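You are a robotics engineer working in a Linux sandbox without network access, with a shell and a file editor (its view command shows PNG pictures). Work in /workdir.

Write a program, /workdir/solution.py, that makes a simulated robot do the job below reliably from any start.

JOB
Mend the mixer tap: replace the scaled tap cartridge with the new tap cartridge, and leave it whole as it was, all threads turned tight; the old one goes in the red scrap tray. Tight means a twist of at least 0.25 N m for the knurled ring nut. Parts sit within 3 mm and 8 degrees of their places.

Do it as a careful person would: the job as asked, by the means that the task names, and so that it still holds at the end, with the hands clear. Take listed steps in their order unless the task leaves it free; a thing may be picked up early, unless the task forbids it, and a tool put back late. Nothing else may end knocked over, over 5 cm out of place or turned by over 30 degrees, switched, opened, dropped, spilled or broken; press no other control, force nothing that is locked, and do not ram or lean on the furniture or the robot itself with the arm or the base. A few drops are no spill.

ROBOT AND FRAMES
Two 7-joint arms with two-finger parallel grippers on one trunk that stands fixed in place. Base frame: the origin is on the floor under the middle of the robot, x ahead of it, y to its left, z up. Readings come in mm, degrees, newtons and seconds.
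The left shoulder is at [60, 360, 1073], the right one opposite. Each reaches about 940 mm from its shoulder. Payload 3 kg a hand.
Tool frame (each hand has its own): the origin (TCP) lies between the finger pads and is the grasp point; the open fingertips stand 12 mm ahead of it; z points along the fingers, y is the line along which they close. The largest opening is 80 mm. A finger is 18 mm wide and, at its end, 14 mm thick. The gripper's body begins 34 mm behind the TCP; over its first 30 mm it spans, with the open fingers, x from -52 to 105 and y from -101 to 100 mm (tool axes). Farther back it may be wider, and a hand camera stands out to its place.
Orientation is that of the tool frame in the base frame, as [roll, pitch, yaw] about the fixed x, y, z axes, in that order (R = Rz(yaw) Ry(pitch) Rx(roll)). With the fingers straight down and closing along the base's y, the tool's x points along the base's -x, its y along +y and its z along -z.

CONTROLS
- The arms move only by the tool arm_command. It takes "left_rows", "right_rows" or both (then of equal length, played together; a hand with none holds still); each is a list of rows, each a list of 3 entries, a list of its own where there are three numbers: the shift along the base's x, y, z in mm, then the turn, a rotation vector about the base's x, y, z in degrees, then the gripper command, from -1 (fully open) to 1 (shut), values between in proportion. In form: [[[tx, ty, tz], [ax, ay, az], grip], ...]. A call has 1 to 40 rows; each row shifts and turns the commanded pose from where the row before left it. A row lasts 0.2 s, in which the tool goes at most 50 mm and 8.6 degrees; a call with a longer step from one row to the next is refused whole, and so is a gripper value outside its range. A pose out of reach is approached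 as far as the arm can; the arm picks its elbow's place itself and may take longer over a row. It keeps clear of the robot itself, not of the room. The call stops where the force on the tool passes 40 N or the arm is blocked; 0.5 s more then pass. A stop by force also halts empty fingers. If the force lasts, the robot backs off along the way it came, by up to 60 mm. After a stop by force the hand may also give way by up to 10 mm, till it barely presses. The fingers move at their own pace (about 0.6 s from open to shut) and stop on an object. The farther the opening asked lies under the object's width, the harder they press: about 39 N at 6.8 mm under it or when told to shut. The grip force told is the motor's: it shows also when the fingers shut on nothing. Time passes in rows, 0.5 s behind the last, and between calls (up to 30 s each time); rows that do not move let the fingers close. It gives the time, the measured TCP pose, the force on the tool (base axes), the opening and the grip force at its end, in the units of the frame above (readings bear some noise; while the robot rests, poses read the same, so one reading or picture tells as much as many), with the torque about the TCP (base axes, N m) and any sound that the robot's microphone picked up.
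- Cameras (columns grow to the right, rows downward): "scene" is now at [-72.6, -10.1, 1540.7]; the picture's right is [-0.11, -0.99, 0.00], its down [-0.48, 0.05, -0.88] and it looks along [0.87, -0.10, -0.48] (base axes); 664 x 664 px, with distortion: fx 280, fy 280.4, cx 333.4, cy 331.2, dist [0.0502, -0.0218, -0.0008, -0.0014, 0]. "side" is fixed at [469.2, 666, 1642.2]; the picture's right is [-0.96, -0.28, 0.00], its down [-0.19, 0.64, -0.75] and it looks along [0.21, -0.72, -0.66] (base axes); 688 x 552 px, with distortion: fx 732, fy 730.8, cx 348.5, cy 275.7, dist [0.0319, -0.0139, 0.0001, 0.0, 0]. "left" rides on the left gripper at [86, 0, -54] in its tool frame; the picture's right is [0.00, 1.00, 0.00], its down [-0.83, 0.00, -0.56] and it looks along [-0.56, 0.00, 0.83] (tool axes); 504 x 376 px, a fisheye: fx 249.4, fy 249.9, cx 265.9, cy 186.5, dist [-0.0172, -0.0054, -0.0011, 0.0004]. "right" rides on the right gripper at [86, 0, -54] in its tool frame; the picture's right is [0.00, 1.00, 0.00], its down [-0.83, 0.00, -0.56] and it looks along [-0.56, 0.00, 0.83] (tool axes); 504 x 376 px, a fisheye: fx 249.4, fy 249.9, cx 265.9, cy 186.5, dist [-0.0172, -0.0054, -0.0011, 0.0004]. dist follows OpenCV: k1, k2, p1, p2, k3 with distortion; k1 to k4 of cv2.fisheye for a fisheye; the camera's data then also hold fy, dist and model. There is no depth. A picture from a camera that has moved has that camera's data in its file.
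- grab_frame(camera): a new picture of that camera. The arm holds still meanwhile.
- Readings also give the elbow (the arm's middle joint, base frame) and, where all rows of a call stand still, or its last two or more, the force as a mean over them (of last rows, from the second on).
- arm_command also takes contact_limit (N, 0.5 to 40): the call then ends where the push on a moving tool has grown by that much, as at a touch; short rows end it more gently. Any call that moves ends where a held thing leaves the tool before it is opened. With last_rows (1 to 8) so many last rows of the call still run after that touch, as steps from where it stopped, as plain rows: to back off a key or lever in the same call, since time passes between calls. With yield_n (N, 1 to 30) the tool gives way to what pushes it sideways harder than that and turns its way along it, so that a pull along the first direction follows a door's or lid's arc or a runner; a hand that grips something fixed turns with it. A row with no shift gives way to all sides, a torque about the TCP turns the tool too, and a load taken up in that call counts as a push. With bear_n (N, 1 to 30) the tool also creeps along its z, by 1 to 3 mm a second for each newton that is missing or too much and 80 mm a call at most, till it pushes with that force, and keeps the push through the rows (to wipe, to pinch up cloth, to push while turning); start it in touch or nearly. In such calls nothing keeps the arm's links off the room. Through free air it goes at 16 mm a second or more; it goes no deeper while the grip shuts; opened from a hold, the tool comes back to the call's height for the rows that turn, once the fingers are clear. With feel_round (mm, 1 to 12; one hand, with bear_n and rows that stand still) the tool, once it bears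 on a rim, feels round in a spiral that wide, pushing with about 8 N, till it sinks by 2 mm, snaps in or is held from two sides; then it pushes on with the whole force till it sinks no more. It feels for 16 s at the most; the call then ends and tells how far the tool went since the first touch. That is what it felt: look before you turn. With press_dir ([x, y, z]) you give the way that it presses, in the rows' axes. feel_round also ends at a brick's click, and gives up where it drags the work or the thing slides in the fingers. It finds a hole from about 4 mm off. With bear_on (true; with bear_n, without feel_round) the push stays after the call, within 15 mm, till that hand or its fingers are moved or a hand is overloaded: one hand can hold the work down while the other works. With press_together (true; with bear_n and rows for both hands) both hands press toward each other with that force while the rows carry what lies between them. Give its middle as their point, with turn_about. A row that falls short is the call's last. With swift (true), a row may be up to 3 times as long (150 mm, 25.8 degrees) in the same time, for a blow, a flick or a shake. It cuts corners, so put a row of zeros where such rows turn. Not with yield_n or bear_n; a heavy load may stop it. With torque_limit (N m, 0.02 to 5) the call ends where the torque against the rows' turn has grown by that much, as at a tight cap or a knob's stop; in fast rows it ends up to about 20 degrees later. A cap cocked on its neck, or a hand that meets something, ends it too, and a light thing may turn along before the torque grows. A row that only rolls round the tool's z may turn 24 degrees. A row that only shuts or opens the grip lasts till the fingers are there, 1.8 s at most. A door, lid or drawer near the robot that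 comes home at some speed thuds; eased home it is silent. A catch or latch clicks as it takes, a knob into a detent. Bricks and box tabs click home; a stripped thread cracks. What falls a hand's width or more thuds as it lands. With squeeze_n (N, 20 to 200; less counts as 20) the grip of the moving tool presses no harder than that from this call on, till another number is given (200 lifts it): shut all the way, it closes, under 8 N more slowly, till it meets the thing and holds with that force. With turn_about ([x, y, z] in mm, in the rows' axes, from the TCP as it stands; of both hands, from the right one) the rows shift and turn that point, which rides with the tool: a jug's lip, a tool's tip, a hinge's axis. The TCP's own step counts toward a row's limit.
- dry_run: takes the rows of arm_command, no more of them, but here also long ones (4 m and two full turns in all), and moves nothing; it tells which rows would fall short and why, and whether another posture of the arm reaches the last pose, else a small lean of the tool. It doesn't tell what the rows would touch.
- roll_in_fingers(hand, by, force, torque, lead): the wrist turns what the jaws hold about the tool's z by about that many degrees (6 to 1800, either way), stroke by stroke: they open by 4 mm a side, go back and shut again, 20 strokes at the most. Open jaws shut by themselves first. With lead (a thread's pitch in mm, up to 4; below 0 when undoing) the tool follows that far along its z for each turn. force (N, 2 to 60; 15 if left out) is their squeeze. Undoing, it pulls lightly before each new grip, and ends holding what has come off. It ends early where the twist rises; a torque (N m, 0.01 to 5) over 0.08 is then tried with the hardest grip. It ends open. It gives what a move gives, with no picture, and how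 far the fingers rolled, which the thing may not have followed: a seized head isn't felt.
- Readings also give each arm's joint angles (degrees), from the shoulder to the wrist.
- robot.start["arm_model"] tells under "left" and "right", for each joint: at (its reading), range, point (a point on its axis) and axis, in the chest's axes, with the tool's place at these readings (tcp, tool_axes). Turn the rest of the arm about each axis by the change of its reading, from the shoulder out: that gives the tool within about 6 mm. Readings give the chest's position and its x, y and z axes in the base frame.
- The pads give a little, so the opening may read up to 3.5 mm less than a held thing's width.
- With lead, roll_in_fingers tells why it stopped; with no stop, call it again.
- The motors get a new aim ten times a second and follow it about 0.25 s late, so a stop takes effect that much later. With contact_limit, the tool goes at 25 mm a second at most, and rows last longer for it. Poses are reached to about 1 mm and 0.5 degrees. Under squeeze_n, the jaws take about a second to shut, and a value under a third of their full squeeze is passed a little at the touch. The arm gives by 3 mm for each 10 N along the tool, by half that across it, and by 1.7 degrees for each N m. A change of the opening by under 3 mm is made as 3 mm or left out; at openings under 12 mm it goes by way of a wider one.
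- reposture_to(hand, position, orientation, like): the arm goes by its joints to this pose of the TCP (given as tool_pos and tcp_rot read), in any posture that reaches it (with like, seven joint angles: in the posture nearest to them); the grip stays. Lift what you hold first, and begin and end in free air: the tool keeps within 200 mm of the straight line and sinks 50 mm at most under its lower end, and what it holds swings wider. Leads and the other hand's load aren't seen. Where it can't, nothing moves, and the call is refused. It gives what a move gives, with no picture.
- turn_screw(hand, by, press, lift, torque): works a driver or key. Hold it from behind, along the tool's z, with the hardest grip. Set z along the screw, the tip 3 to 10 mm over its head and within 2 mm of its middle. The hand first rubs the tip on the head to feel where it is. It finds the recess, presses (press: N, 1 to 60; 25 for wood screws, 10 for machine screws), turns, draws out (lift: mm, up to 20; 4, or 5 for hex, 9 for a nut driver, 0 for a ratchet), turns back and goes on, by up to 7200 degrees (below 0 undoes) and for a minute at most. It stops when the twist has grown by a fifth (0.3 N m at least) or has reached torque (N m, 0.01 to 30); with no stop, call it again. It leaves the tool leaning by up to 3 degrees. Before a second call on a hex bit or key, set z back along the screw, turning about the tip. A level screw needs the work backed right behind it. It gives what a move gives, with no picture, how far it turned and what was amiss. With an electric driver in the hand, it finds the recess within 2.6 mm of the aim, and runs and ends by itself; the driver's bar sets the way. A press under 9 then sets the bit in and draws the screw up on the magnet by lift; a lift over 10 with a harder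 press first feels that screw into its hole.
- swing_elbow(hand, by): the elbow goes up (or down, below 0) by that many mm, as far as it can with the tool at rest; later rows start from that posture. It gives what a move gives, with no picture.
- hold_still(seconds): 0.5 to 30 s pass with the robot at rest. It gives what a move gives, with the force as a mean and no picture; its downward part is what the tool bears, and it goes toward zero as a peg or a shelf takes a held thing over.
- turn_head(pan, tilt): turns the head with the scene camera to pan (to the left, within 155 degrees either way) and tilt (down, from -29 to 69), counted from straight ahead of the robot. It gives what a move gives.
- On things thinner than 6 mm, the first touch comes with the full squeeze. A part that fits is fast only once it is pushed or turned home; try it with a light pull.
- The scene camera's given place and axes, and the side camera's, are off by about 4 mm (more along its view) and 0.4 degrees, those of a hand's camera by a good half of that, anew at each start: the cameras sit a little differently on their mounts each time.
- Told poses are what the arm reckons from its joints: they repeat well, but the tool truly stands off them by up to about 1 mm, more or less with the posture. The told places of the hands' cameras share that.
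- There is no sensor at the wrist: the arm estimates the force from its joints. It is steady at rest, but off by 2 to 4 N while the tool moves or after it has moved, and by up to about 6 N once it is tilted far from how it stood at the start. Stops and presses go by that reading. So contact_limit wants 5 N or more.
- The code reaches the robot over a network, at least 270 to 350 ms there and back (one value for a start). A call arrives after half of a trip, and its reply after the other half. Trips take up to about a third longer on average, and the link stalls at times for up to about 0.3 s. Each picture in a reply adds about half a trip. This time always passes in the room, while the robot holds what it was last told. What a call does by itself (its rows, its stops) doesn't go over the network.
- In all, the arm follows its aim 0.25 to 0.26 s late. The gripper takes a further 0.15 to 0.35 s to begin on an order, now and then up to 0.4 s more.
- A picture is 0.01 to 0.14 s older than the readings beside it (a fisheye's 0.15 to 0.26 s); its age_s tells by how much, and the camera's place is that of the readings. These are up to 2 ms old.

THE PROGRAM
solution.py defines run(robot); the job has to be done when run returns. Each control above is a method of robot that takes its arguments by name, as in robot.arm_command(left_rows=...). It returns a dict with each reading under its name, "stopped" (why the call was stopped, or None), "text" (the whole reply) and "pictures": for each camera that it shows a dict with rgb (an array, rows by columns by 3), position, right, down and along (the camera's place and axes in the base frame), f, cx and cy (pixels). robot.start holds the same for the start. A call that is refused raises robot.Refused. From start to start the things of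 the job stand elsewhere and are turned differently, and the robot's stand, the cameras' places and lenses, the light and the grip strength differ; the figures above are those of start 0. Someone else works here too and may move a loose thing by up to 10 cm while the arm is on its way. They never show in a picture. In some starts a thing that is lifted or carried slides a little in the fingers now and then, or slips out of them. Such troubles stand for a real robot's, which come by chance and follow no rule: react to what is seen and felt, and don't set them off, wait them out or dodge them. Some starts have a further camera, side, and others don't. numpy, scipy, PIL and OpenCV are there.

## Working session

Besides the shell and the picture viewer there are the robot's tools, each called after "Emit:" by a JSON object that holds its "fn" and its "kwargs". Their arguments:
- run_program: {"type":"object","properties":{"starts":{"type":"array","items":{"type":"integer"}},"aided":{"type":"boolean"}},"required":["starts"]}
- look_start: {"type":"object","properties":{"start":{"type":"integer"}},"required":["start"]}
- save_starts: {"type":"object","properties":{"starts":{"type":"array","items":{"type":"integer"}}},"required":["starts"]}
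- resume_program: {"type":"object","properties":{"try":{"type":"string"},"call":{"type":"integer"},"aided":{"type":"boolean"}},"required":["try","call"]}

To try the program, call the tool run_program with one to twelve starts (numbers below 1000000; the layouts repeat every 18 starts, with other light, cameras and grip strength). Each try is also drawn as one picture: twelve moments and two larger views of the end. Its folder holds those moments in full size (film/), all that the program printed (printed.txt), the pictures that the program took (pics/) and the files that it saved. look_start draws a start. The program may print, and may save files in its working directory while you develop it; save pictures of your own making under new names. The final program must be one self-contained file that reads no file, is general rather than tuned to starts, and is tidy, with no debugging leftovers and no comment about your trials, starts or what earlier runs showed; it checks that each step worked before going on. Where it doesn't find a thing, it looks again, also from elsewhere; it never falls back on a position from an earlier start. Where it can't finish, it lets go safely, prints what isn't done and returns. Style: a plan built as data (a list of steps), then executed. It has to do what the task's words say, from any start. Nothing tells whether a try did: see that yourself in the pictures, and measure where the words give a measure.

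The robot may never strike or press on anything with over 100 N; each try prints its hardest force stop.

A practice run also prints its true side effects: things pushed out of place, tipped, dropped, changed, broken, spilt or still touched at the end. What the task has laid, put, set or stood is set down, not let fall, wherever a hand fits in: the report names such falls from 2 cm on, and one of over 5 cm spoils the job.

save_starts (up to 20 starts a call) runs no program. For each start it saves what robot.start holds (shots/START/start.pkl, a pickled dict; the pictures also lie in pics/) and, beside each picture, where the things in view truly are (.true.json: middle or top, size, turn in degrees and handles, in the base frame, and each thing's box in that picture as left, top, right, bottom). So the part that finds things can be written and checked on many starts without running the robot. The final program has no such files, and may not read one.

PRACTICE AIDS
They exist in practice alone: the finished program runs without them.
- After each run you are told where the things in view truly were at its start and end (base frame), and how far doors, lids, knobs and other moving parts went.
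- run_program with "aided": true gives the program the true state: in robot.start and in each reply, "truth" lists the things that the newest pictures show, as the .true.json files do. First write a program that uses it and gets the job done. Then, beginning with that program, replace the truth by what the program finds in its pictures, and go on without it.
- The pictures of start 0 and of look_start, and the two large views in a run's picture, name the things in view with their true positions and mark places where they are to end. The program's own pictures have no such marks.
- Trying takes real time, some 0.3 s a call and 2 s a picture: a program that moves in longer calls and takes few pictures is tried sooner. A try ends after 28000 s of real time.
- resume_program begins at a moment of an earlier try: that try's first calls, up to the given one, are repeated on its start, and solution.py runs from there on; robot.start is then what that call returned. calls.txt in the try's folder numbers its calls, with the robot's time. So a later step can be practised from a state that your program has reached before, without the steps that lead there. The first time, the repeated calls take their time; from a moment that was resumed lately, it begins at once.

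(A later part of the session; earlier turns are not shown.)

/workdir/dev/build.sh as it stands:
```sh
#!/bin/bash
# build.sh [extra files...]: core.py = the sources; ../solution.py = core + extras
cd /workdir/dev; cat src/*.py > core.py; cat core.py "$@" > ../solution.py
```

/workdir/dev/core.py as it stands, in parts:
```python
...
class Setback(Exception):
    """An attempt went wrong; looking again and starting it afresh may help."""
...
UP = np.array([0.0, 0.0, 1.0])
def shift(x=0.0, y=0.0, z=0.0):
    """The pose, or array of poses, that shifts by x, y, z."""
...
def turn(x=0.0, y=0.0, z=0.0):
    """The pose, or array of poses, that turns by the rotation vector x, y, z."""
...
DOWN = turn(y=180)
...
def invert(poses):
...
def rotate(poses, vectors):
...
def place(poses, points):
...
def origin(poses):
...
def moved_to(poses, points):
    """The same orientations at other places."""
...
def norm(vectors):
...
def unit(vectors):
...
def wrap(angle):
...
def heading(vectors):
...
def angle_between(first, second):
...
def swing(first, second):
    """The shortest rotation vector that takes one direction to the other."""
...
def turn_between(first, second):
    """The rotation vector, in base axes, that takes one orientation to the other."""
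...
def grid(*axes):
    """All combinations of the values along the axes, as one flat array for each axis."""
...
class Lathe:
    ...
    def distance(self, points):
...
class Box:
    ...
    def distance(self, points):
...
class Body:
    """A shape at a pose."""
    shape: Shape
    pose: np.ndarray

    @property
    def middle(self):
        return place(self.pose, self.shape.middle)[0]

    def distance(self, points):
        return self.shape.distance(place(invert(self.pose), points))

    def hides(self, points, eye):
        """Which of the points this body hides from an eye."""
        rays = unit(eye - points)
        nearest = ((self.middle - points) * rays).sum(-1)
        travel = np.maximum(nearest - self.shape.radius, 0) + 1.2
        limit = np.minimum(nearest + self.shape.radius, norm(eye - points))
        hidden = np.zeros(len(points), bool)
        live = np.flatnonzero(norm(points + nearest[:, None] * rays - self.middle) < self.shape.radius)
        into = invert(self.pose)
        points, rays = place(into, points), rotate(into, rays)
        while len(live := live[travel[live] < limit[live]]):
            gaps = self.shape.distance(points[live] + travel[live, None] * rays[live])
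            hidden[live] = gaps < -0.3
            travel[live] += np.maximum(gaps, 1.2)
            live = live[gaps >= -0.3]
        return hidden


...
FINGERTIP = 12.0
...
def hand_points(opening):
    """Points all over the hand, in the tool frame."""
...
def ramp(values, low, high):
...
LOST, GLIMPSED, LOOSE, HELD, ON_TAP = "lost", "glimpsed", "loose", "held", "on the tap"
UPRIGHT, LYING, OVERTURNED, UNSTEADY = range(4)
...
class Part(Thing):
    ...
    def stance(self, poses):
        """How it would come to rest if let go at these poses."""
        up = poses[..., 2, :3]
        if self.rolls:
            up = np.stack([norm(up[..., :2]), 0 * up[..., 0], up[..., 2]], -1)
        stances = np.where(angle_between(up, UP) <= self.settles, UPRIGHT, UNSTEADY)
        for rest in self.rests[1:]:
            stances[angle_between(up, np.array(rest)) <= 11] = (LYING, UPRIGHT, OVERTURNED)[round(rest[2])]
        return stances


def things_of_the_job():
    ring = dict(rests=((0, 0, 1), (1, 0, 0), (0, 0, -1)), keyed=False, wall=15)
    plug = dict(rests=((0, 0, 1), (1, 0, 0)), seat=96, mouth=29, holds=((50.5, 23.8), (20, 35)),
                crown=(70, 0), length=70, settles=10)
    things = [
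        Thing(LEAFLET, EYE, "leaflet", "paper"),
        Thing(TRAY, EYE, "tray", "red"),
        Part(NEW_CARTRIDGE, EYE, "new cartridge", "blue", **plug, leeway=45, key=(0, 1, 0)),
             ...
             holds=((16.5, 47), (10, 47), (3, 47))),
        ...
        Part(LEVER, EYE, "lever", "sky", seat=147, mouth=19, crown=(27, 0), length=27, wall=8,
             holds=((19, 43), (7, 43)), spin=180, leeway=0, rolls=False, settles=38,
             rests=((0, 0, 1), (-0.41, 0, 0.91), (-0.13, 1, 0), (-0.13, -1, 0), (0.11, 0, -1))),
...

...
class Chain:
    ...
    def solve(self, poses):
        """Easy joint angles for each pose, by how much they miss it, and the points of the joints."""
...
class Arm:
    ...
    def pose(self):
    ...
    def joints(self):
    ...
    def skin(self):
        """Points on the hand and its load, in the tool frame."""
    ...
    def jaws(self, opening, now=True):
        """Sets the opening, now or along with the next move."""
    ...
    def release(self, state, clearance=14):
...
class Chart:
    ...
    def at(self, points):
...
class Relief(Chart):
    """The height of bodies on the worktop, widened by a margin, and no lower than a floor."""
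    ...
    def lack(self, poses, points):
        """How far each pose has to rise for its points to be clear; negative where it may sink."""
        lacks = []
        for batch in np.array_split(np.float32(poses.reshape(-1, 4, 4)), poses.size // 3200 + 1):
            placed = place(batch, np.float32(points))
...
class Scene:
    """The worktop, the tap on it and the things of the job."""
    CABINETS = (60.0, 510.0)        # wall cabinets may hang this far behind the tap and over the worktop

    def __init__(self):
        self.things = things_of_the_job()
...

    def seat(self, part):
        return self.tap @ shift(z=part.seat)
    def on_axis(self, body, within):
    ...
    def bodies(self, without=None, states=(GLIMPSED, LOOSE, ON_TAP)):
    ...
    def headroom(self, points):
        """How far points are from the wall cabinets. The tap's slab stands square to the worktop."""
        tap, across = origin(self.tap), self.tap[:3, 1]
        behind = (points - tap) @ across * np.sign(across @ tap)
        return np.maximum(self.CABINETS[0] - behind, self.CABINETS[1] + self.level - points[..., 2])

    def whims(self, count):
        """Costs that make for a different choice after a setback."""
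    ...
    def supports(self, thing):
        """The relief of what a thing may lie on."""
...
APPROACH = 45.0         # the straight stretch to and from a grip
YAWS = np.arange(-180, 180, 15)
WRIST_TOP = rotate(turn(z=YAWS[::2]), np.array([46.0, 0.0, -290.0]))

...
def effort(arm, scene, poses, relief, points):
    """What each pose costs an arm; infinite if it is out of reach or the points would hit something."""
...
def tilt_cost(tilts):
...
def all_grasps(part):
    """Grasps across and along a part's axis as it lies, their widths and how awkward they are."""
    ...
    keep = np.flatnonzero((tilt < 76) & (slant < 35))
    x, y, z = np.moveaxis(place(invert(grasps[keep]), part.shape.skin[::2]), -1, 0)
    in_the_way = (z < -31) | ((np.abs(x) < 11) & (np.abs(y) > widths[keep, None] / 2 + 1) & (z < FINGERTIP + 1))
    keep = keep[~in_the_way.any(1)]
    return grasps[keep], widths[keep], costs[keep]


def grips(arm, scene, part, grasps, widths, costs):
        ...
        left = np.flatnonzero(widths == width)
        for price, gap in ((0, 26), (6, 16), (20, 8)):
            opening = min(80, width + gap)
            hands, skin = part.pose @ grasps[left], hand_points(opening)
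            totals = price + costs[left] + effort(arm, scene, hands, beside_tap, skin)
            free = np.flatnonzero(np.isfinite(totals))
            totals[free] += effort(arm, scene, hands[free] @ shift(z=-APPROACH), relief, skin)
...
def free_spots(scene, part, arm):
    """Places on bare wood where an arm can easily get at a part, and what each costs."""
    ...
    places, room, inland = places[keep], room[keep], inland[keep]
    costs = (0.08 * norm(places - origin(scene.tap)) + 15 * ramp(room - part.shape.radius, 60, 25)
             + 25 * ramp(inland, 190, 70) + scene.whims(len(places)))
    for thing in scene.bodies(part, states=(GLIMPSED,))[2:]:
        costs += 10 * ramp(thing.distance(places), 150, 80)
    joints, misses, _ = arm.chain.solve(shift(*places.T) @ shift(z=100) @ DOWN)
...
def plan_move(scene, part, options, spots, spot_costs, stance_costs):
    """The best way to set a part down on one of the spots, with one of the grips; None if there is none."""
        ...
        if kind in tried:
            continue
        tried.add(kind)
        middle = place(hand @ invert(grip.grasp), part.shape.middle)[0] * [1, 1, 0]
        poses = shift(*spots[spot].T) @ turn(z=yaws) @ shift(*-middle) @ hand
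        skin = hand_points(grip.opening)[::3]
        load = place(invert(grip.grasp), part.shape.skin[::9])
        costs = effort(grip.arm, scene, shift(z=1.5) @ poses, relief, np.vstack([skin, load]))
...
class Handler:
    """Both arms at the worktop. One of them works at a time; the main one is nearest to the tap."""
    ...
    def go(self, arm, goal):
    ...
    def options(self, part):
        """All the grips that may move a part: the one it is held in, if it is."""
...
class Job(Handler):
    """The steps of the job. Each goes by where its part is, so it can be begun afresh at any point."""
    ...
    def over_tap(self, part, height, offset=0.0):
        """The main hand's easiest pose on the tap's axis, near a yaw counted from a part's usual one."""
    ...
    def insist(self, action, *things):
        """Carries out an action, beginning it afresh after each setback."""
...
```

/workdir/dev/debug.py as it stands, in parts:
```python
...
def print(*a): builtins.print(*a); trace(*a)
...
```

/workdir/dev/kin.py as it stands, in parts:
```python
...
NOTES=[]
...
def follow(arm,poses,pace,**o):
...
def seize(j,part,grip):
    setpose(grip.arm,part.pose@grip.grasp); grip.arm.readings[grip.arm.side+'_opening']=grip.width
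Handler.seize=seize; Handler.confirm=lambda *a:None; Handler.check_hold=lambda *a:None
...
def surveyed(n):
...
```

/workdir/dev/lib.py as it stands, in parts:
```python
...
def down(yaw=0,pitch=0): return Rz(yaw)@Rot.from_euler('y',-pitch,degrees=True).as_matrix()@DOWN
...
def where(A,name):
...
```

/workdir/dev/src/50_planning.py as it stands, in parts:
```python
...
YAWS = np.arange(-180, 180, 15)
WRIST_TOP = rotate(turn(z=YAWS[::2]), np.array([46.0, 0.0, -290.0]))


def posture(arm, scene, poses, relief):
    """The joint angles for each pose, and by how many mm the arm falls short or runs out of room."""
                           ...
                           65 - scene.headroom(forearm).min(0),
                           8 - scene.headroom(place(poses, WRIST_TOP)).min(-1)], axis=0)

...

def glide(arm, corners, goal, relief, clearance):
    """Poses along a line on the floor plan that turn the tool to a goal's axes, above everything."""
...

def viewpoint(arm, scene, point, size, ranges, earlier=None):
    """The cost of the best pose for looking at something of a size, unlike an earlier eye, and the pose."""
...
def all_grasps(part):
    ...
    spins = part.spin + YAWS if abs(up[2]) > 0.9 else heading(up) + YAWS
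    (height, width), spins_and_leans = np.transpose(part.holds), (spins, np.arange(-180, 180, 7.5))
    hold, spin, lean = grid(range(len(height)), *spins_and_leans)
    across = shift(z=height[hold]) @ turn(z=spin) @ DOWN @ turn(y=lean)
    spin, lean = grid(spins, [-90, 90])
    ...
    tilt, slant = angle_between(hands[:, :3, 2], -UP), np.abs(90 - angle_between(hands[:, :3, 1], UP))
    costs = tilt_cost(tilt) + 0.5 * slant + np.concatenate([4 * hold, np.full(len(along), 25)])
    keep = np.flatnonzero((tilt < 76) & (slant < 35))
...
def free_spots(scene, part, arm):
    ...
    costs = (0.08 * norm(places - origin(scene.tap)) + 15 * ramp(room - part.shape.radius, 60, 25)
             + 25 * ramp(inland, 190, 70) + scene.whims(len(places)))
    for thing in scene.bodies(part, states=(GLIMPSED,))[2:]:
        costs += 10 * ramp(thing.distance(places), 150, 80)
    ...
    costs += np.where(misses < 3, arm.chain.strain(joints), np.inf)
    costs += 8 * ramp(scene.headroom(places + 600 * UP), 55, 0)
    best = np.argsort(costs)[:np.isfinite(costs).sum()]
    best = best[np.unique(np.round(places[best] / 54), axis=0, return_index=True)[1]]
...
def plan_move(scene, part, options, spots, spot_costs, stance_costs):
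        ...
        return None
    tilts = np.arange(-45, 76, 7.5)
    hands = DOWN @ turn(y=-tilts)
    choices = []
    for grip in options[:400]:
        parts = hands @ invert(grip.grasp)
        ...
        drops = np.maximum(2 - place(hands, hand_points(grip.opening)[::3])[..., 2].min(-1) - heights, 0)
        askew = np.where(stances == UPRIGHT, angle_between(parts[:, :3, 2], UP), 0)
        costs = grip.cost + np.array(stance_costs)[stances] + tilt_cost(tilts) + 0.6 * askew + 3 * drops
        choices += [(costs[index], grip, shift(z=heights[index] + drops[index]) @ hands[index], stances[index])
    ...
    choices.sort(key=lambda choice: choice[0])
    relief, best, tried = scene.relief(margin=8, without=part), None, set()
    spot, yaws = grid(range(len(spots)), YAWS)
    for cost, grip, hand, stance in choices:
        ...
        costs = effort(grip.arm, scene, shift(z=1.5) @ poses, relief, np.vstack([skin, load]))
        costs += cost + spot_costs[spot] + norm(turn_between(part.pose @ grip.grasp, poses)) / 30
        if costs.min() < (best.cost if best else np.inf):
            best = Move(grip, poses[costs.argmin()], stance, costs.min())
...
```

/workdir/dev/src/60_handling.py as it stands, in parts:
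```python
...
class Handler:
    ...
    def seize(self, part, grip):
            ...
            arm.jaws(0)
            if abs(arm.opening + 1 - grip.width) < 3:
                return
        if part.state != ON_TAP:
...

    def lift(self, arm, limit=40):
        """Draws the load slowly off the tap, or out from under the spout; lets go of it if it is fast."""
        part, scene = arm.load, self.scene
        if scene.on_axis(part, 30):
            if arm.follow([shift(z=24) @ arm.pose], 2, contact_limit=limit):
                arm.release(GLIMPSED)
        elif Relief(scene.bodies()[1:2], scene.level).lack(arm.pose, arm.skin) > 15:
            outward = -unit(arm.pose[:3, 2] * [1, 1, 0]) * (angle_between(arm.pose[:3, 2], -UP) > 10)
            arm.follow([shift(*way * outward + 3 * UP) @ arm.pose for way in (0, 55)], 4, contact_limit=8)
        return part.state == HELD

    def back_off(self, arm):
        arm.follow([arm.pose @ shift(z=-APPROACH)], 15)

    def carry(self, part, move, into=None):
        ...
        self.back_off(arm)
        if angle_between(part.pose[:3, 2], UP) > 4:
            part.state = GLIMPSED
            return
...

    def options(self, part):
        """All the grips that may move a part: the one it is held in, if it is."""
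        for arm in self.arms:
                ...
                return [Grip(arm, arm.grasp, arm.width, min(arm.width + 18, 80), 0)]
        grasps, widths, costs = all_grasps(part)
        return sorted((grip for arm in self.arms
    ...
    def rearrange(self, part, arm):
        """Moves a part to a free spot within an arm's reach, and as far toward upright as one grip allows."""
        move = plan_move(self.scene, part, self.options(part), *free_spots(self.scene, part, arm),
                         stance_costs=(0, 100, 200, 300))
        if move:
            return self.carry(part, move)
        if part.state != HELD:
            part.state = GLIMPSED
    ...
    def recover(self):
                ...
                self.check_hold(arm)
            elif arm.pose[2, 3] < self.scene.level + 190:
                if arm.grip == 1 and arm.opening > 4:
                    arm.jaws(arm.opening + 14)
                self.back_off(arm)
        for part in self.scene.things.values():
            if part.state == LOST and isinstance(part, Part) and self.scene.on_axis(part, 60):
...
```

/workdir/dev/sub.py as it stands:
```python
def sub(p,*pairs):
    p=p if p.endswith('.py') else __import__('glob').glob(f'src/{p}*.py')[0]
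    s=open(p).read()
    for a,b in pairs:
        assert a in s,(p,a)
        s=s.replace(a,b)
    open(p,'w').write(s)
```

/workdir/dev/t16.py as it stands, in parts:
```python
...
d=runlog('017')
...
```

```bash
cd /workdir/dev; python3 - <<'E'
from sub import sub
s=open('src/50_planning.py').read()
a=s.index('def glide'); b=s.index('def viewpoint')
s=s[:a]+'''def attitudes(arm, goal):
    """The tool's yaw and tilt now and at a goal, with the yaws counted the way that the wrist can go."""
    poses = np.array([arm.pose, goal])
    tilts = np.array([swing(-UP, pose[:3, 2]) for pose in poses])
    yaws = heading((turn(*-tilts.T) @ poses @ DOWN)[:, :3, 0])
    bearing = wrap(np.diff(heading(origin(poses) - arm.chain.shoulder))[0])
    wanted = bearing - arm.chain.roll_sign * (arm.chain.solve(poses)[0][1, 6] - arm.joints[6])
    yaws[1] = yaws[0] + wanted + wrap(yaws[1] - yaws[0] - wanted)
    return np.column_stack([yaws, tilts])


def glide(arm, corners, ends, relief, clearance):
    """Poses through corners (x, y, yaw, tilt), as low as the relief and the heights at the ends allow."""
    legs = np.diff(corners, axis=0, prepend=corners[:1])
    rows = np.cumsum(np.maximum(norm(legs[:, :2]) / arm.pace, norm(legs[:, 2:]) / 8) + 1e-6)
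    count = int(rows[-1]) + 2
    x, y, yaw, *tilt = (np.interp(np.linspace(0, rows[-1], count), rows, values) for values in corners.T)
    poses = shift(x, y) @ turn(*tilt) @ turn(z=yaw) @ DOWN
    heights = np.maximum(relief.lack(poses, arm.skin) + clearance, ends.min())
    heights[[0, -1]] = np.maximum(heights[[0, -1]], ends)
    apart = np.abs(np.subtract.outer(np.arange(count), np.arange(count)))
    return shift(z=(heights - 1.2 * arm.pace * apart).max(1)) @ poses


def route(arm, goal, scene):
    """Poses that lead to a goal: straight up, across, and straight down. A load is carried low.

    Where the arm would lack reach or headroom, the way bends toward the shoulder or the worktop's
    front, or passes closer to things.
    """
    ends, angles = origin(np.array([arm.pose, goal])), attitudes(arm, goal)
    outward = (ends - arm.chain.shoulder) * [1, 1, 0]
    depths = (unit(outward), norm(outward)), (scene.inward, ends @ scene.inward)
    pulls = [0 * ends] + [way * np.maximum(depth - depth.max() + bend, 0)[:, None]
                          for bend in (50, 100, 160, 230, 300) for way, depth in depths]
    for margin, clearance in ((24, 24), (10, 14), (2, 8)):
        relief = scene.relief(margin, floor=12 if arm.load else 55)
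        allowed = posture(arm, scene, arm.pose[None], relief)[1][0]
        for pull in pulls:
            corners = np.hstack([np.array([ends[0], *(ends - pull), ends[1]])[:, :2], angles[[0, 0, 1, 1]]])
            poses = glide(arm, corners, ends[:, 2], relief, clearance)
            if posture(arm, scene, poses, relief)[1].max() <= allowed + 1:
                return [poses[0], *poses, poses[-1], goal]
    raise Setback(f"there is no way for the {arm.side} arm")


'''+s[b:]
open('src/50_planning.py','w').write(s)
sub('50',
('''WRIST_TOP = rotate(turn(z=YAWS[::2]), np.array([46.0, 0.0, -290.0]))
''','''LEANS = np.arange(-180, 180, 5)
EXTREMES = np.vstack([rotate(turn(z=YAWS[::2]), np.array([46, 0, -290])), [110, 0, -60],
                      np.stack(grid([-32, 32], [-101, 101], [-44]), -1)])      # of the wrist and the hand
'''),
('place(poses, WRIST_TOP)','place(poses, EXTREMES)'),
('''    (height, width), spins_and_leans = np.transpose(part.holds), (spins, np.arange(-180, 180, 7.5))
    hold, spin, lean = grid(range(len(height)), *spins_and_leans)
''','''    height, width = np.transpose(part.holds)
    hold, spin, lean = grid(range(len(height)), spins, LEANS)
'''),
('''             + 25 * ramp(inland, 190, 70) + scene.whims(len(places)))
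''','''             + 25 * ramp(inland, 170, 70) + 0.1 * np.maximum((places - origin(scene.tap)) @ scene.inward - 40, 0)
             + scene.whims(len(places)))
'''),
('''    costs += 8 * ramp(scene.headroom(places + 600 * UP), 55, 0)
''',''),
('''    tilts = np.arange(-45, 76, 7.5)
''','''    tilts = LEANS[(LEANS >= -45) & (LEANS <= 75)]
'''),
('for grip in options[:400]:','for grip in options[:600]:'),
('''    relief, best, tried = scene.relief(margin=8, without=part), None, set()
''','''    relief, roomy = (scene.relief(margin, without=part) for margin in (8, 26))
    best, tried = None, set()
'''),
('''        costs += cost + spot_costs[spot] + norm(turn_between(part.pose @ grip.grasp, poses)) / 30
''','''        costs += cost + spot_costs[spot] + 0.2 * np.clip(roomy.lack(poses, skin), 0, 100)
        costs += norm(turn_between(part.pose @ grip.grasp, poses)) / 30
        if stance == LYING or part.keyed:       # with this side toward the robot, the next grip comes easily
            sides = (poses @ invert(grip.grasp))[:, :2, 2 if stance == LYING else 1]
            costs += np.maximum(angle_between(sides, -spots[spot, :2]) - 35, 0) / 6
'''))
sub('40',
('''    CABINETS = (60.0, 510.0)        # wall cabinets may hang this far behind the tap and over the worktop
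''','''    CABINETS = (60.0, 510.0)        # wall cabinets may hang this far behind the tap and over the worktop
    WALL = 400.0                    # and the wall may be this far behind it
'''),
('''    def seat(self, part):''','''    @property
    def inward(self):
        """The direction from the worktop's front to its back; the tap's slab stands square to it."""
        across = self.tap[:3, 1]
        return across * np.sign(across @ origin(self.tap))

    def seat(self, part):'''),
('''        """How far points are from the wall cabinets. The tap's slab stands square to the worktop."""
        tap, across = origin(self.tap), self.tap[:3, 1]
        behind = (points - tap) @ across * np.sign(across @ tap)
        return np.maximum(self.CABINETS[0] - behind, self.CABINETS[1] + self.level - points[..., 2])
''','''        """How far points are from the wall and its cabinets."""
        behind, above = (points - origin(self.tap)) @ self.inward, points[..., 2] - self.level
        return np.minimum(np.maximum(self.CABINETS[0] - behind, self.CABINETS[1] - above), self.WALL - behind)
'''))
sub('25',('holds=((19, 43), (7, 43))','holds=((19, 43), (10, 43), (7, 43), (3.5, 43))'),
('''            stances[angle_between(up, np.array(rest)) <= 11]''','''            stances[angle_between(up, np.array(rest)) <= 16]'''))
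sub('50',('''        askew = np.where(stances == UPRIGHT, angle_between(parts[:, :3, 2], UP), 0)
''','''        askew = np.abs(angle_between(parts[:, :3, 2], UP) - np.array([0, 90, 180, 0])[stances])
'''),
('4 * hold, np.full','0.4 * (height[0] - height[hold]).clip(0, 10), np.full'))
E
./build.sh debug.py; cat > t24.py <<'E'
from kin import *
import random
rng=np.random.default_rng(int(sys.argv[1]))
def settle(p,s):
    up=p.pose[2,:3]; R=np.array(p.rests,float)
    if p.rolls: R=np.array([r if abs(r[2])>.5 else [*unit(up[:2]),0] for r in R])
    st=p.stance(p.pose[None])[0]; r=R[0] if st==UPRIGHT else R[angle_between(R,up).argmin()]
    m=p.middle; P=moved_to(turn(*swing(rotate(p.pose,unit(r)),UP))@p.pose,np.zeros(3)); P=shift(*m-place(P,p.shape.middle)[0])@P
    p.pose=shift(z=s.supports(p).lack(P[None],p.shape.skin)[0])@P
_i=Handler.inspect
def insp(j,t,pt,follow_up=True):
    if isinstance(t,Part): settle(t,j.scene)
    return _i(j,t,t.middle)
Handler.inspect=insp
_c=Handler.carry
def carry(j,p,m,into=None):
    P=m.pose@invert(m.grip.grasp)
    NOTES.append('%s h%.0f %.0f/%.0f>%d(%.0f) d%.0f'%(m.grip.arm.side[0],m.grip.grasp[2,3],angle_between((p.pose@m.grip.grasp)[:3,2],-UP),angle_between(m.pose[:3,2],-UP),m.stance,angle_between(P[:3,2],UP),place(P,p.shape.skin)[:,2].min()-910)); return _c(j,p,m,into)
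Handler.carry=carry
core.print=lambda *a: NOTES.append('!'+a[0][11:40])
def trial(n,name,up,xy,yaw,verbose=True):
    j=surveyed(n); s=j.scene; p=s.things[name]; NOTES.clear(); t=time.time()
    for k in ('lever','dome','ring nut'): s.things[k].state=LOST
    P=s.tap@turn(z=yaw)@turn(*swing(np.array(up),UP)); P=shift(*place(s.tap,[*xy,0])[0]-place(P,p.shape.middle)[0])@P
    P=shift(z=s.supports(p).lack(P[None],p.shape.skin)[0])@P; p.pose,p.state=P,GLIMPSED
    pts=place(P,p.shape.skin)
    if min(b.distance(pts).min() for b in s.bodies(p))<-1 or s.relief(0,without=p).lack(P[None],p.shape.skin)[0]>3 and not(abs(xy[1])<45 and -60<xy[0]<165): return None
    if s.supports(p).at(pts).max()!=s.supports(p).at(pts).min(): return None
    ok=True; j.go(j.main,j.over_tap(s.things['lever'],215))
    try: j.insist(Job.fetch,p)
    except GiveUp: ok=False
    N=[x for x in NOTES if x[0]!='+']
    if verbose or not ok or len(N)>2: print(n,name[:5],up,np.round(xy),round(yaw),'OK' if ok else 'FAIL','%.0fs'%(time.time()-t),'; '.join(N)[:170],flush=True)
    return ok
if __name__=='__main__':
  T=things_of_the_job(); k=0; res=[]
  while k<int(sys.argv[2]):
    name=rng.choice(['lever','lever','dome','ring nut','new cartridge']); up=T[name].rests[rng.integers(len(T[name].rests))]
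    xy=rng.uniform([-250,-150],[450,150]) if len(sys.argv)<4 else rng.uniform([-70,-60],[160,60])
    r=trial(int(rng.integers(18)),str(name),up,xy,rng.uniform(0,360),verbose=k<10)
    if r is not None: k+=1; res.append(r)
  print(np.mean(res))
E
(python3 t24.py 1 40 > /tmp/a.txt 2>&1 &  python3 t24.py 2 40 > /tmp/b.txt 2>&1; wait); cat /tmp/a.txt /tmp/b.txt | cut -c1-220
```

```text
14 dome (1, 0, 0) [ 415. -107.] 112 OK 3s l h25 0/0>1(90) d-0; l h25 25/40>0(25) d2
7 new c (1, 0, 0) [329. -27.] 198 OK 1s l h50 50/40>0(0) d0
14 lever (0, 0, 1) [277.  11.] 284 OK 1s 
17 lever (0, 0, 1) [423.  67.] 195 OK 1s 
7 new c (0, 0, 1) [-138.  141.] 42 OK 1s 
11 dome (1, 0, 0) [294.  34.] 330 OK 2s l h25 30/35>0(25) d-0
6 dome (0, 0, 1) [120. -12.] 231 FAIL 11s !there is no way to move the d; !there is no way to move the d; !there is no way to move the d; !there is no way to move the d; !there is no way to move the d; !there is 
12 lever (0, 0, 1) [301. -93.] 289 OK 1s 
12 lever (0, 0, 1) [-193.  107.] 316 OK 1s 
8 new c (0, 0, 1) [ -58. -148.] 232 OK 2s l h50 25/25>0(0) d0
13 lever (0.11, 0, -1) [ 239. -111.] 135 OK 5s l h7 6/0>2(180) d0; l h4 57/30>1(95) d0; l h7 15/40>0(35) d0
3 lever (-0.13, 1, 0) [215. -13.] 302 FAIL 6s !there is no way to move the l; !there is no way to move the l; !there is no way to move the l; !there is no way to move the l; !there is no way to move the l; !there is 
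17 ring  (0, 0, -1) [168. 125.] 180 OK 4s l h3 45/35>1(100) d0; l h16 0/0>1(90) d0; l h10 30/35>0(25) d7
12 ring  (0, 0, -1) [-163.   70.] 141 OK 12s l h3 40/35>1(105) d-0; l h16 5/5>1(90) d0; l h16 5/5>1(90) d0; l h16 5/5>1(90) d0; l h16 5/5>1(90) d0; l h16 5/5>1(90) d0; l h16 5/5>1(90) d0; l h16 5/5>1(90) d0; !the ri
0 ring  (0, 0, -1) [ -57. -110.] 63 OK 4s l h3 10/10>2(180) d0; l h3 40/35>1(105) d-0; l h10 30/35>0(25) d7
0 new c (1, 0, 0) [-167.  -42.] 34 OK 10s l h50 10/10>1(90) d0; l h50 0/0>1(90) d0; l h50 0/0>1(90) d0; l h50 0/0>1(90) d0; l h50 0/0>1(90) d0; l h50 0/0>1(90) d0; l h50 0/0>1(90) d0; l h50 0/0>1(90) d0; !the new
0.95
8 new c (0, 0, 1) [-41.  94.] 216 OK 1s 
7 dome (0, 0, -1) [193. 140.] 246 OK 4s l h16 40/35>1(105) d-0; l h16 25/45>0(25) d-0
13 dome (0, 0, -1) [-27. 127.] 170 OK 4s l h16 40/35>1(105) d-0; l h25 25/45>0(25) d-0
17 dome (0, 0, -1) [-175. -119.] 318 OK 3s l h16 40/35>1(105) d-0; l h16 30/35>0(25) d0
12 lever (-0.13, 1, 0) [344.  43.] 146 OK 2s l h7 15/40>0(35) d0
3 dome (1, 0, 0) [165. 109.] 321 OK 2s l h17 0/0>1(90) d-0; l h16 25/45>0(25) d-0
11 dome (1, 0, 0) [331.  -1.] 249 OK 2s l h25 35/40>0(15) d-0
1 dome (1, 0, 0) [432.  28.] 147 OK 2s l h25 20/45>0(25) d-0
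6 lever (0, 0, 1) [-236.  100.] 162 OK 2s l h19 0/0>0(0) d0
4 dome (1, 0, 0) [232.  17.] 15 OK 3s l h25 0/0>1(90) d-0; l h16 30/35>0(25) d0
16 ring  (0, 0, -1) [ 423. -132.] 75 OK 4s l h3 40/35>1(105) d-0; l h16 0/0>1(90) d0; l h16 30/35>0(25) d1
15 new c (1, 0, 0) [ 289. -131.] 164 OK 22s l h50 10/10>1(90) d0; l h50 0/0>1(90) d0; l h50 0/0>1(90) d0; l h50 0/0>1(90) d0; l h50 0/0>1(90) d0; l h50 0/0>1(90) d0; l h50 0/0>1(90) d0; l h50 0/0>1(90) d0; !the new
8 ring  (1, 0, 0) [250. -92.] 104 OK 23s l h16 5/5>1(90) d0; l h16 5/5>1(90) d0; l h16 5/5>1(90) d0; l h16 5/5>1(90) d0; l h16 5/5>1(90) d0; l h16 5/5>1(90) d0; l h16 5/5>1(90) d0; l h16 5/5>1(90) d0; !the ring 
14 lever (0.11, 0, -1) [ 424. -146.] 284 OK 6s l h10 10/15>2(180) d0; l h4 37/45>1(100) d5; l h4 30/25>0(35) d1
4 ring  (0, 0, -1) [386. -69.] 85 OK 17s l h3 30/45>1(105) d-0; l h16 5/5>1(90) d0; l h16 5/5>1(90) d0; l h16 5/5>1(90) d0; l h16 5/5>1(90) d0; l h16 5/5>1(90) d0; l h16 5/5>1(90) d0; l h16 5/5>1(90) d0; !the ri
11 new c (1, 0, 0) [-97. 132.] 57 OK 18s l h50 0/0>1(90) d0; l h50 0/0>1(90) d0; l h50 0/0>1(90) d0; l h50 0/0>1(90) d0; l h50 0/0>1(90) d0; l h50 0/0>1(90) d0; l h50 0/0>1(90) d0; l h50 0/0>1(90) d0; !the new c
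4 ring  (0, 0, -1) [-139.  -96.] 110 OK 17s l h3 30/45>1(105) d-0; l h16 5/5>1(90) d0; l h16 5/5>1(90) d0; l h16 5/5>1(90) d0; l h16 5/5>1(90) d0; l h16 5/5>1(90) d0; l h16 5/5>1(90) d0; l h16 5/5>1(90) d0; !the ri
1.0
```

```bash
cd /workdir/dev; cat > t25.py <<'E'
from kin import *
n=int(sys.argv[1]); name=sys.argv[2]; j=surveyed(n); s=j.scene; p=s.things[name]
for k in ('lever','dome','ring nut'): s.things[k].state=LOST
for yaw in range(0,360,30):
    P=turn(z=yaw)@turn(y=90); P=shift(*place(s.tap,[300,0,0])[0]-place(P,p.shape.middle)[0])@P; P=shift(z=s.supports(p).lack(P[None],p.shape.skin)[0])@P; p.pose,p.state=P,LOOSE
    O=[o for o in j.options(p) if o.arm is j.main]; H=np.array([P@o.grasp for o in O]); lean=np.round(np.degrees(np.arcsin(-H[:,:3,2]@P[:3,2]))); cam=np.sign(H[:,:3,0]@P[:3,2])
    m=plan_move(s,p,O,*free_spots(s,p,j.main),(0,100,200,300))
    G=shift(*origin(P))@turn(z=yaw)@DOWN@turn(y=np.array([-45,45.]))
    print('top heading',yaw,len(O),'max lean cam-top',lean[cam>0].max(initial=-99),'cam-bottom',lean[cam<0].max(initial=-99),'->',m.stance,round(m.cost),j.main.chain.solve(G)[0].round()[:,3:].tolist(),j.main.chain.solve(G)[1].round())
E
python3 t25.py 0 'new cartridge'
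```

```text
top heading 0 26 max lean cam-top 25.0 cam-bottom 25.0 -> 1 126 [[137.0, -25.0, -24.0, 12.0], [56.0, -4.0, 114.0, -8.0]] [0. 0.]
top heading 30 27 max lean cam-top 25.0 cam-bottom 30.0 -> 1 127 [[124.0, -105.0, 14.0, 121.0], [61.0, 14.0, 110.0, 18.0]] [0. 0.]
top heading 60 29 max lean cam-top 30.0 cam-bottom 40.0 -> 0 76 [[120.0, -73.0, 40.0, 119.0], [78.0, 31.0, 94.0, 37.0]] [0. 0.]
top heading 90 32 max lean cam-top 30.0 cam-bottom 50.0 -> 0 71 [[102.0, -51.0, 65.0, 126.0], [95.0, 46.0, 73.0, 51.0]] [0. 0.]
top heading 120 28 max lean cam-top 30.0 cam-bottom 50.0 -> 0 71 [[74.0, -35.0, 90.0, 135.0], [108.0, 62.0, 49.0, 62.0]] [0. 0.]
top heading 150 24 max lean cam-top 30.0 cam-bottom 50.0 -> 0 71 [[27.0, -15.0, 120.0, 144.0], [114.0, 82.0, 24.0, 70.0]] [19.  0.]
top heading 180 26 max lean cam-top 30.0 cam-bottom 50.0 -> 0 86 [[27.0, -164.0, 145.0, -191.0], [108.0, 111.0, 2.0, 70.0]] [186.   0.]
top heading 210 31 max lean cam-top 30.0 cam-bottom 50.0 -> 0 71 [[27.0, 133.0, 137.0, -157.0], [112.0, -94.0, 9.0, -70.0]] [173.   0.]
top heading 240 26 max lean cam-top 20.0 cam-bottom 35.0 -> 0 76 [[54.0, 31.0, 105.0, -142.0], [113.0, -70.0, 34.0, -67.0]] [0. 0.]
top heading 270 22 max lean cam-top -0.0 cam-bottom 30.0 -> 1 123 [[89.0, 46.0, 80.0, -132.0], [104.0, -52.0, 59.0, -58.0]] [0. 0.]
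top heading 300 23 max lean cam-top -0.0 cam-bottom 35.0 -> 0 77 [[112.0, 63.0, 56.0, -123.0], [88.0, -36.0, 82.0, -46.0]] [0. 0.]
top heading 330 21 max lean cam-top -0.0 cam-bottom 35.0 -> 0 84 [[124.0, 87.0, 29.0, -118.0], [70.0, -21.0, 102.0, -30.0]] [0. 0.]
```

```bash
cd /workdir/dev; python3 - <<'E'
from sub import sub
sub('50',('''    costs = (0.08 * norm(places - origin(scene.tap)) + 15 * ramp(room - part.shape.radius, 60, 25)
             + 25 * ramp(inland, 170, 70) + 0.1 * np.maximum((places - origin(scene.tap)) @ scene.inward - 40, 0)
             + scene.whims(len(places)))
''','''    offsets = places - origin(scene.tap)
    costs = (0.08 * norm(offsets) + 0.1 * np.maximum(offsets @ scene.inward - 40, 0) + 25 * ramp(inland, 170, 70)
             + 15 * ramp(room - part.shape.radius, 60, 25) + scene.whims(len(places)))
    if part.stance(part.pose[None])[0] != UPRIGHT:
        costs += 40 * ramp(room, 150, 70)
'''))
E
./build.sh debug.py; sed -i 's/verbose=k<10/verbose=False/; s/len(N)>2/len(N)>3/; s/\[:170\]/[:130]/' t24.py; (python3 t24.py 1 60 > /tmp/a.txt 2>&1 &  python3 t24.py 2 50 slab > /tmp/b.txt 2>&1; wait); cat /tmp/a.txt /tmp/b.txt | sed 's/there is no way to move the/noway/g' | cut -c1-150
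```

```text
6 dome (0, 0, 1) [120. -12.] 231 FAIL 11s !noway d; !noway d; !noway d; !noway d; !t
3 lever (-0.13, 1, 0) [215. -13.] 302 FAIL 6s !noway l; !noway l; !noway l; !noway l; !t
16 new c (1, 0, 0) [-204. -100.] 198 FAIL 82s l h35 30/0>1(90) d0; l h50 0/0>1(90) d0; l h50 0/0>1(90) d0; l h50 0/0>1(90) d0; l h50 0/0>1(90) d0; l h
2 new c (1, 0, 0) [204.  25.] 19 FAIL 5s !noway n; !noway n; !noway n; !noway n; !t
9 lever (0.11, 0, -1) [  49. -113.] 348 OK 16s l h10 6/0>2(180) d0; l h10 1/5>2(180) d0; l h10 1/5>2(180) d0; l h10 1/5>2(180) d0; l h10 1/5>2(180) d0
0.9333333333333333
4 ring  (1, 0, 0) [ 50. -34.] 14 FAIL 8s !noway r; !noway r; l[ 743.  161. 1116.]->[ 725.  175. 1116.] +0 want 9@0/7 top 1116; 
3 ring  (1, 0, 0) [-30. -38.] 217 FAIL 8s !noway r; !noway r; !noway r; !noway r; !t
3 new c (1, 0, 0) [62. 14.] 347 FAIL 5s !noway n; !noway n; !noway n; !noway n; !t
15 new c (1, 0, 0) [107. -52.] 164 FAIL 8s !noway n; !noway n; l[ 750.  307. 1133.]->[ 750.  307. 1088.] +0 want 11@0/5 top 1133;
13 ring  (1, 0, 0) [ 90. -50.] 212 FAIL 7s !noway r; !noway r; !noway r; !noway r; !t
4 new c (1, 0, 0) [ 71. -26.] 124 FAIL 5s !noway n; l[ 674.  121. 1133.]->[ 706.  177. 1071.] +0 want 11@0/13 top 1133; !noway n
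2 dome (0, 0, 1) [73. -1.] 189 FAIL 8s !noway d; !noway d; !noway d; !noway d; !t
11 lever (0, 0, 1) [100. -38.] 20 FAIL 8s !noway l; !noway l; l[ 687.  249. 1124.]->[ 687.  249. 1052.] +0 want 2@0/31 top 1124;
15 ring  (0, 0, -1) [ 82. -33.] 289 FAIL 9s !noway r; !noway r; !noway r; !noway r; !t
3 ring  (1, 0, 0) [135. -21.] 263 FAIL 7s l h3 20/20>1(90) d0; !there is no way for the left ; l h3 20/20>1(90) d0; !there is no way for the left ; l 
5 ring  (0, 0, -1) [89. -4.] 112 FAIL 9s !noway r; !noway r; !noway r; !noway r; !t
3 dome (0, 0, 1) [ 64. -36.] 342 FAIL 5s !noway d; !there is no way for the left ; !there is no way for the left ; !there is no way for the left ; !t
14 ring  (0, 0, -1) [102.  -7.] 17 FAIL 8s !noway r; !noway r; !noway r; l[ 731.  245. 1103.]->[ 703.  214.
5 ring  (0, 0, 1) [116. -15.] 72 FAIL 10s !noway r; !noway r; !noway r; !noway r; !t
16 new c (1, 0, 0) [73. 51.] 185 FAIL 81s l h35 30/0>1(90) d0; l h50 0/0>1(90) d0; l h50 0/0>1(90) d0; l h50 0/0>1(90) d0; l h50 0/0>1(90) d0; l h50 0
10 ring  (1, 0, 0) [ 81. -36.] 337 FAIL 5s !noway r; !there is no way for the left ; !there is no way for the left ; !there is no way for the left ; !
15 new c (1, 0, 0) [ 31. -43.] 35 FAIL 5s !noway n; l[ 740.  231. 1133.]->[ 711.  340. 1155.] +37 want 11@0/14 top 1155; !noway 
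0.66
```

```bash
cd /workdir/dev; python3 - <<'E'
from sub import sub
sub('50',
('''    x, y, z = np.moveaxis(place(invert(grasps[keep]), part.shape.skin[::2]), -1, 0)
    in_the_way = (z < -31) | ((np.abs(x) < 11) & (np.abs(y) > widths[keep, None] / 2 + 1) & (z < FINGERTIP + 1))
    keep = keep[~in_the_way.any(1)]
    return grasps[keep], widths[keep], costs[keep]
''','''    return fitting(part, grasps[keep], widths[keep], costs[keep])


def rough_grasps(part):
    """Ways to catch a part between wide open jaws, skew or shallow, so that it turns as they shut."""
    spine = place(part.pose, [part.shape.middle, *([0, 0, height] for height, _ in part.holds)])
    point, rise, short, yaw, tilt = grid(range(len(spine)), [0, 6], [0, 6, 12], YAWS, range(-60, 31, 10))
    hands = shift(*spine[point].T) @ shift(z=rise) @ turn(z=yaw) @ DOWN @ turn(y=tilt) @ shift(z=-short)
    costs = tilt_cost(tilt) + 2 * (rise + short) + norm(spine[point] - part.pose[:3, 2] * 15 - origin(part.pose))
    return fitting(part, invert(part.pose) @ hands, np.full(len(hands), ROUGH), costs)


def fitting(part, grasps, widths, costs):
    """Those of the grasps in which no bit of the part is in the way of the palm or the fingers."""
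    x, y, z = np.moveaxis(place(np.float32(invert(grasps)), np.float32(part.shape.skin[::2])), -1, 0)
    at_fingers = (np.abs(x) < 11) & (np.abs(y) > widths[:, None] / 2 + 1) & (z < FINGERTIP + 1)
    keep = ~(at_fingers | (z < -31)).any(1)
    return grasps[keep], widths[keep], costs[keep]
'''),
('''YAWS = np.arange(-180, 180, 15)
''','''ROUGH = 72.0            # the width of a grip that takes a part anyhow
YAWS = np.arange(-180, 180, 15)
'''),
('''        for price, gap in ((0, 26), (6, 16), (20, 8)):
            opening = min(80, width + gap)
''','''        for opening in sorted({min(80, width + gap) for gap in (26, 16, 8)}, reverse=True):
'''),
('''            totals = price + costs[left] + effort(arm, scene, hands, beside_tap, skin)
''','''            totals = costs[left] + 25 * ramp(opening - width, 25, 5) ** 2
            totals += effort(arm, scene, hands, beside_tap, skin)
'''))
sub('60',
('''            if abs(arm.opening + 1 - grip.width) < 3:
''','''            if abs(arm.opening + 1 - grip.width) < 3 or grip.width == ROUGH and arm.opening > 4:
'''),
('''        elif Relief(scene.bodies()[1:2], scene.level).lack(arm.pose, arm.skin) > 15:
            outward = -unit(arm.pose[:3, 2] * [1, 1, 0]) * (angle_between(arm.pose[:3, 2], -UP) > 10)
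            arm.follow([shift(*way * outward + 3 * UP) @ arm.pose for way in (0, 55)], 4, contact_limit=8)
''','''            return part.state == HELD
        x, y = np.transpose(sorted(zip(*grid(*[range(-56, 57, 4)] * 2)), key=norm_of))
'''))
s=open('src/60_handling.py').read()
a=s.index('    def lift('); b=s.index('    def back_off')
s=s[:a]+'''    def lift(self, arm, limit=40):
        """Draws the load slowly off the tap, or out from under the spout; lets go of it if it is fast."""
        part, scene = arm.load, self.scene
        if scene.on_axis(part, 30):
            if arm.follow([shift(z=24) @ arm.pose], 2, contact_limit=limit):
                arm.release(GLIMPSED)
        else:
            outward = shift(*np.outer(-unit(arm.pose[:3, 2] * [1, 1, 0]), np.arange(0, 64, 4))) @ shift(z=3)
            clear = Relief(scene.bodies()[1:2], scene.level, margin=4).lack(outward @ arm.pose, arm.skin) < 3
            if clear.argmax():
                arm.follow(outward[[0, clear.argmax()]] @ arm.pose, 4, contact_limit=8)
        return part.state == HELD

'''+s[b:]
open('src/60_handling.py','w').write(s)
sub('60',
('''    def options(self, part):
        """All the grips that may move a part: the one it is held in, if it is."""''','''    def options(self, part, choice=all_grasps):
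        """The grips that may move a part: the one it is held in, if it is."""'''),
('grasps, widths, costs = all_grasps(part)','grasps, widths, costs = choice(part)'),
('''        move = plan_move(self.scene, part, self.options(part), *free_spots(self.scene, part, arm),
                         stance_costs=(0, 100, 200, 300))
        if move:
            return self.carry(part, move)
''','''        spots = free_spots(self.scene, part, arm)
        as_it_lies = 300 * (np.arange(4) != part.stance(part.pose[None]))
        for choice, stance_costs in ((all_grasps, (0, 100, 200, 300)), (rough_grasps, as_it_lies)):
            if move := plan_move(self.scene, part, self.options(part, choice), *spots, stance_costs):
                return self.carry(part, move)
'''),
('''        if angle_between(part.pose[:3, 2], UP) > 4:
''','''        if angle_between(part.pose[:3, 2], UP) > 4 or move.grip.width == ROUGH:
'''),
('''            elif arm.pose[2, 3] < self.scene.level + 190:
                if arm.grip == 1 and arm.opening > 4:
                    arm.jaws(arm.opening + 14)
                self.back_off(arm)
''','''                continue
            if arm.grip == 1 and arm.opening > 4:
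                arm.jaws(arm.opening + 14)
            if self.scene.relief(margin=6).lack(arm.pose, hand_points(arm.opening)) > -5:
                self.back_off(arm)
'''))
sub('40',('''        lacks = []
        for batch in np.array_split''','''        lacks = []
        for batch in np.array_split'''))
sub('kin.py',('grip.arm.readings[grip.arm.side+\'_opening\']=grip.width','grip.arm.readings[grip.arm.side+\'_opening\']=min(grip.width,52)'))
sub('t24.py',("'%s h%.0f %.0f/%.0f>%d(%.0f) d%.0f'%(m.grip.arm.side[0],","'%s h%.0f %.0f/%.0f>%d(%.0f) d%.0f'%(m.grip.arm.side[0]+'R'*int(m.grip.width==72),"))
E
./build.sh debug.py; (python3 t24.py 1 60 > /tmp/a.txt 2>&1 &  python3 t24.py 2 50 slab > /tmp/b.txt 2>&1; wait); cat /tmp/a.txt /tmp/b.txt | sed 's/there is no way to move the/noway/g' | cut -c1-150
```

```text
16 new c (1, 0, 0) [-204. -100.] 198 FAIL 86s l h35 30/0>1(90) d0; l h50 0/0>1(90) d0; l h50 0/0>1(90) d0; l h50 0/0>1(90) d0; l h50 0/0>1(90) d0; l h
9 lever (0.11, 0, -1) [  49. -113.] 348 OK 16s l h10 6/0>2(180) d0; l h10 1/5>2(180) d0; l h10 1/5>2(180) d0; l h10 1/5>2(180) d0; l h10 1/5>2(180) d0
0.9833333333333333
15 ring  (0, 0, -1) [ 82. -33.] 289 FAIL 14s !noway r; !noway r; !noway r; !noway r; l[
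3 dome (0, 0, 1) [ 64. -36.] 342 FAIL 13s !noway d; !there is no way for the left ; !there is no way for the left ; l[ 734.  164. 1148.]->[ 756.  247.
16 new c (1, 0, 0) [73. 51.] 185 FAIL 85s l h35 30/0>1(90) d0; l h50 0/0>1(90) d0; l h50 0/0>1(90) d0; l h50 0/0>1(90) d0; l h50 0/0>1(90) d0; l h50 0
0.94
```

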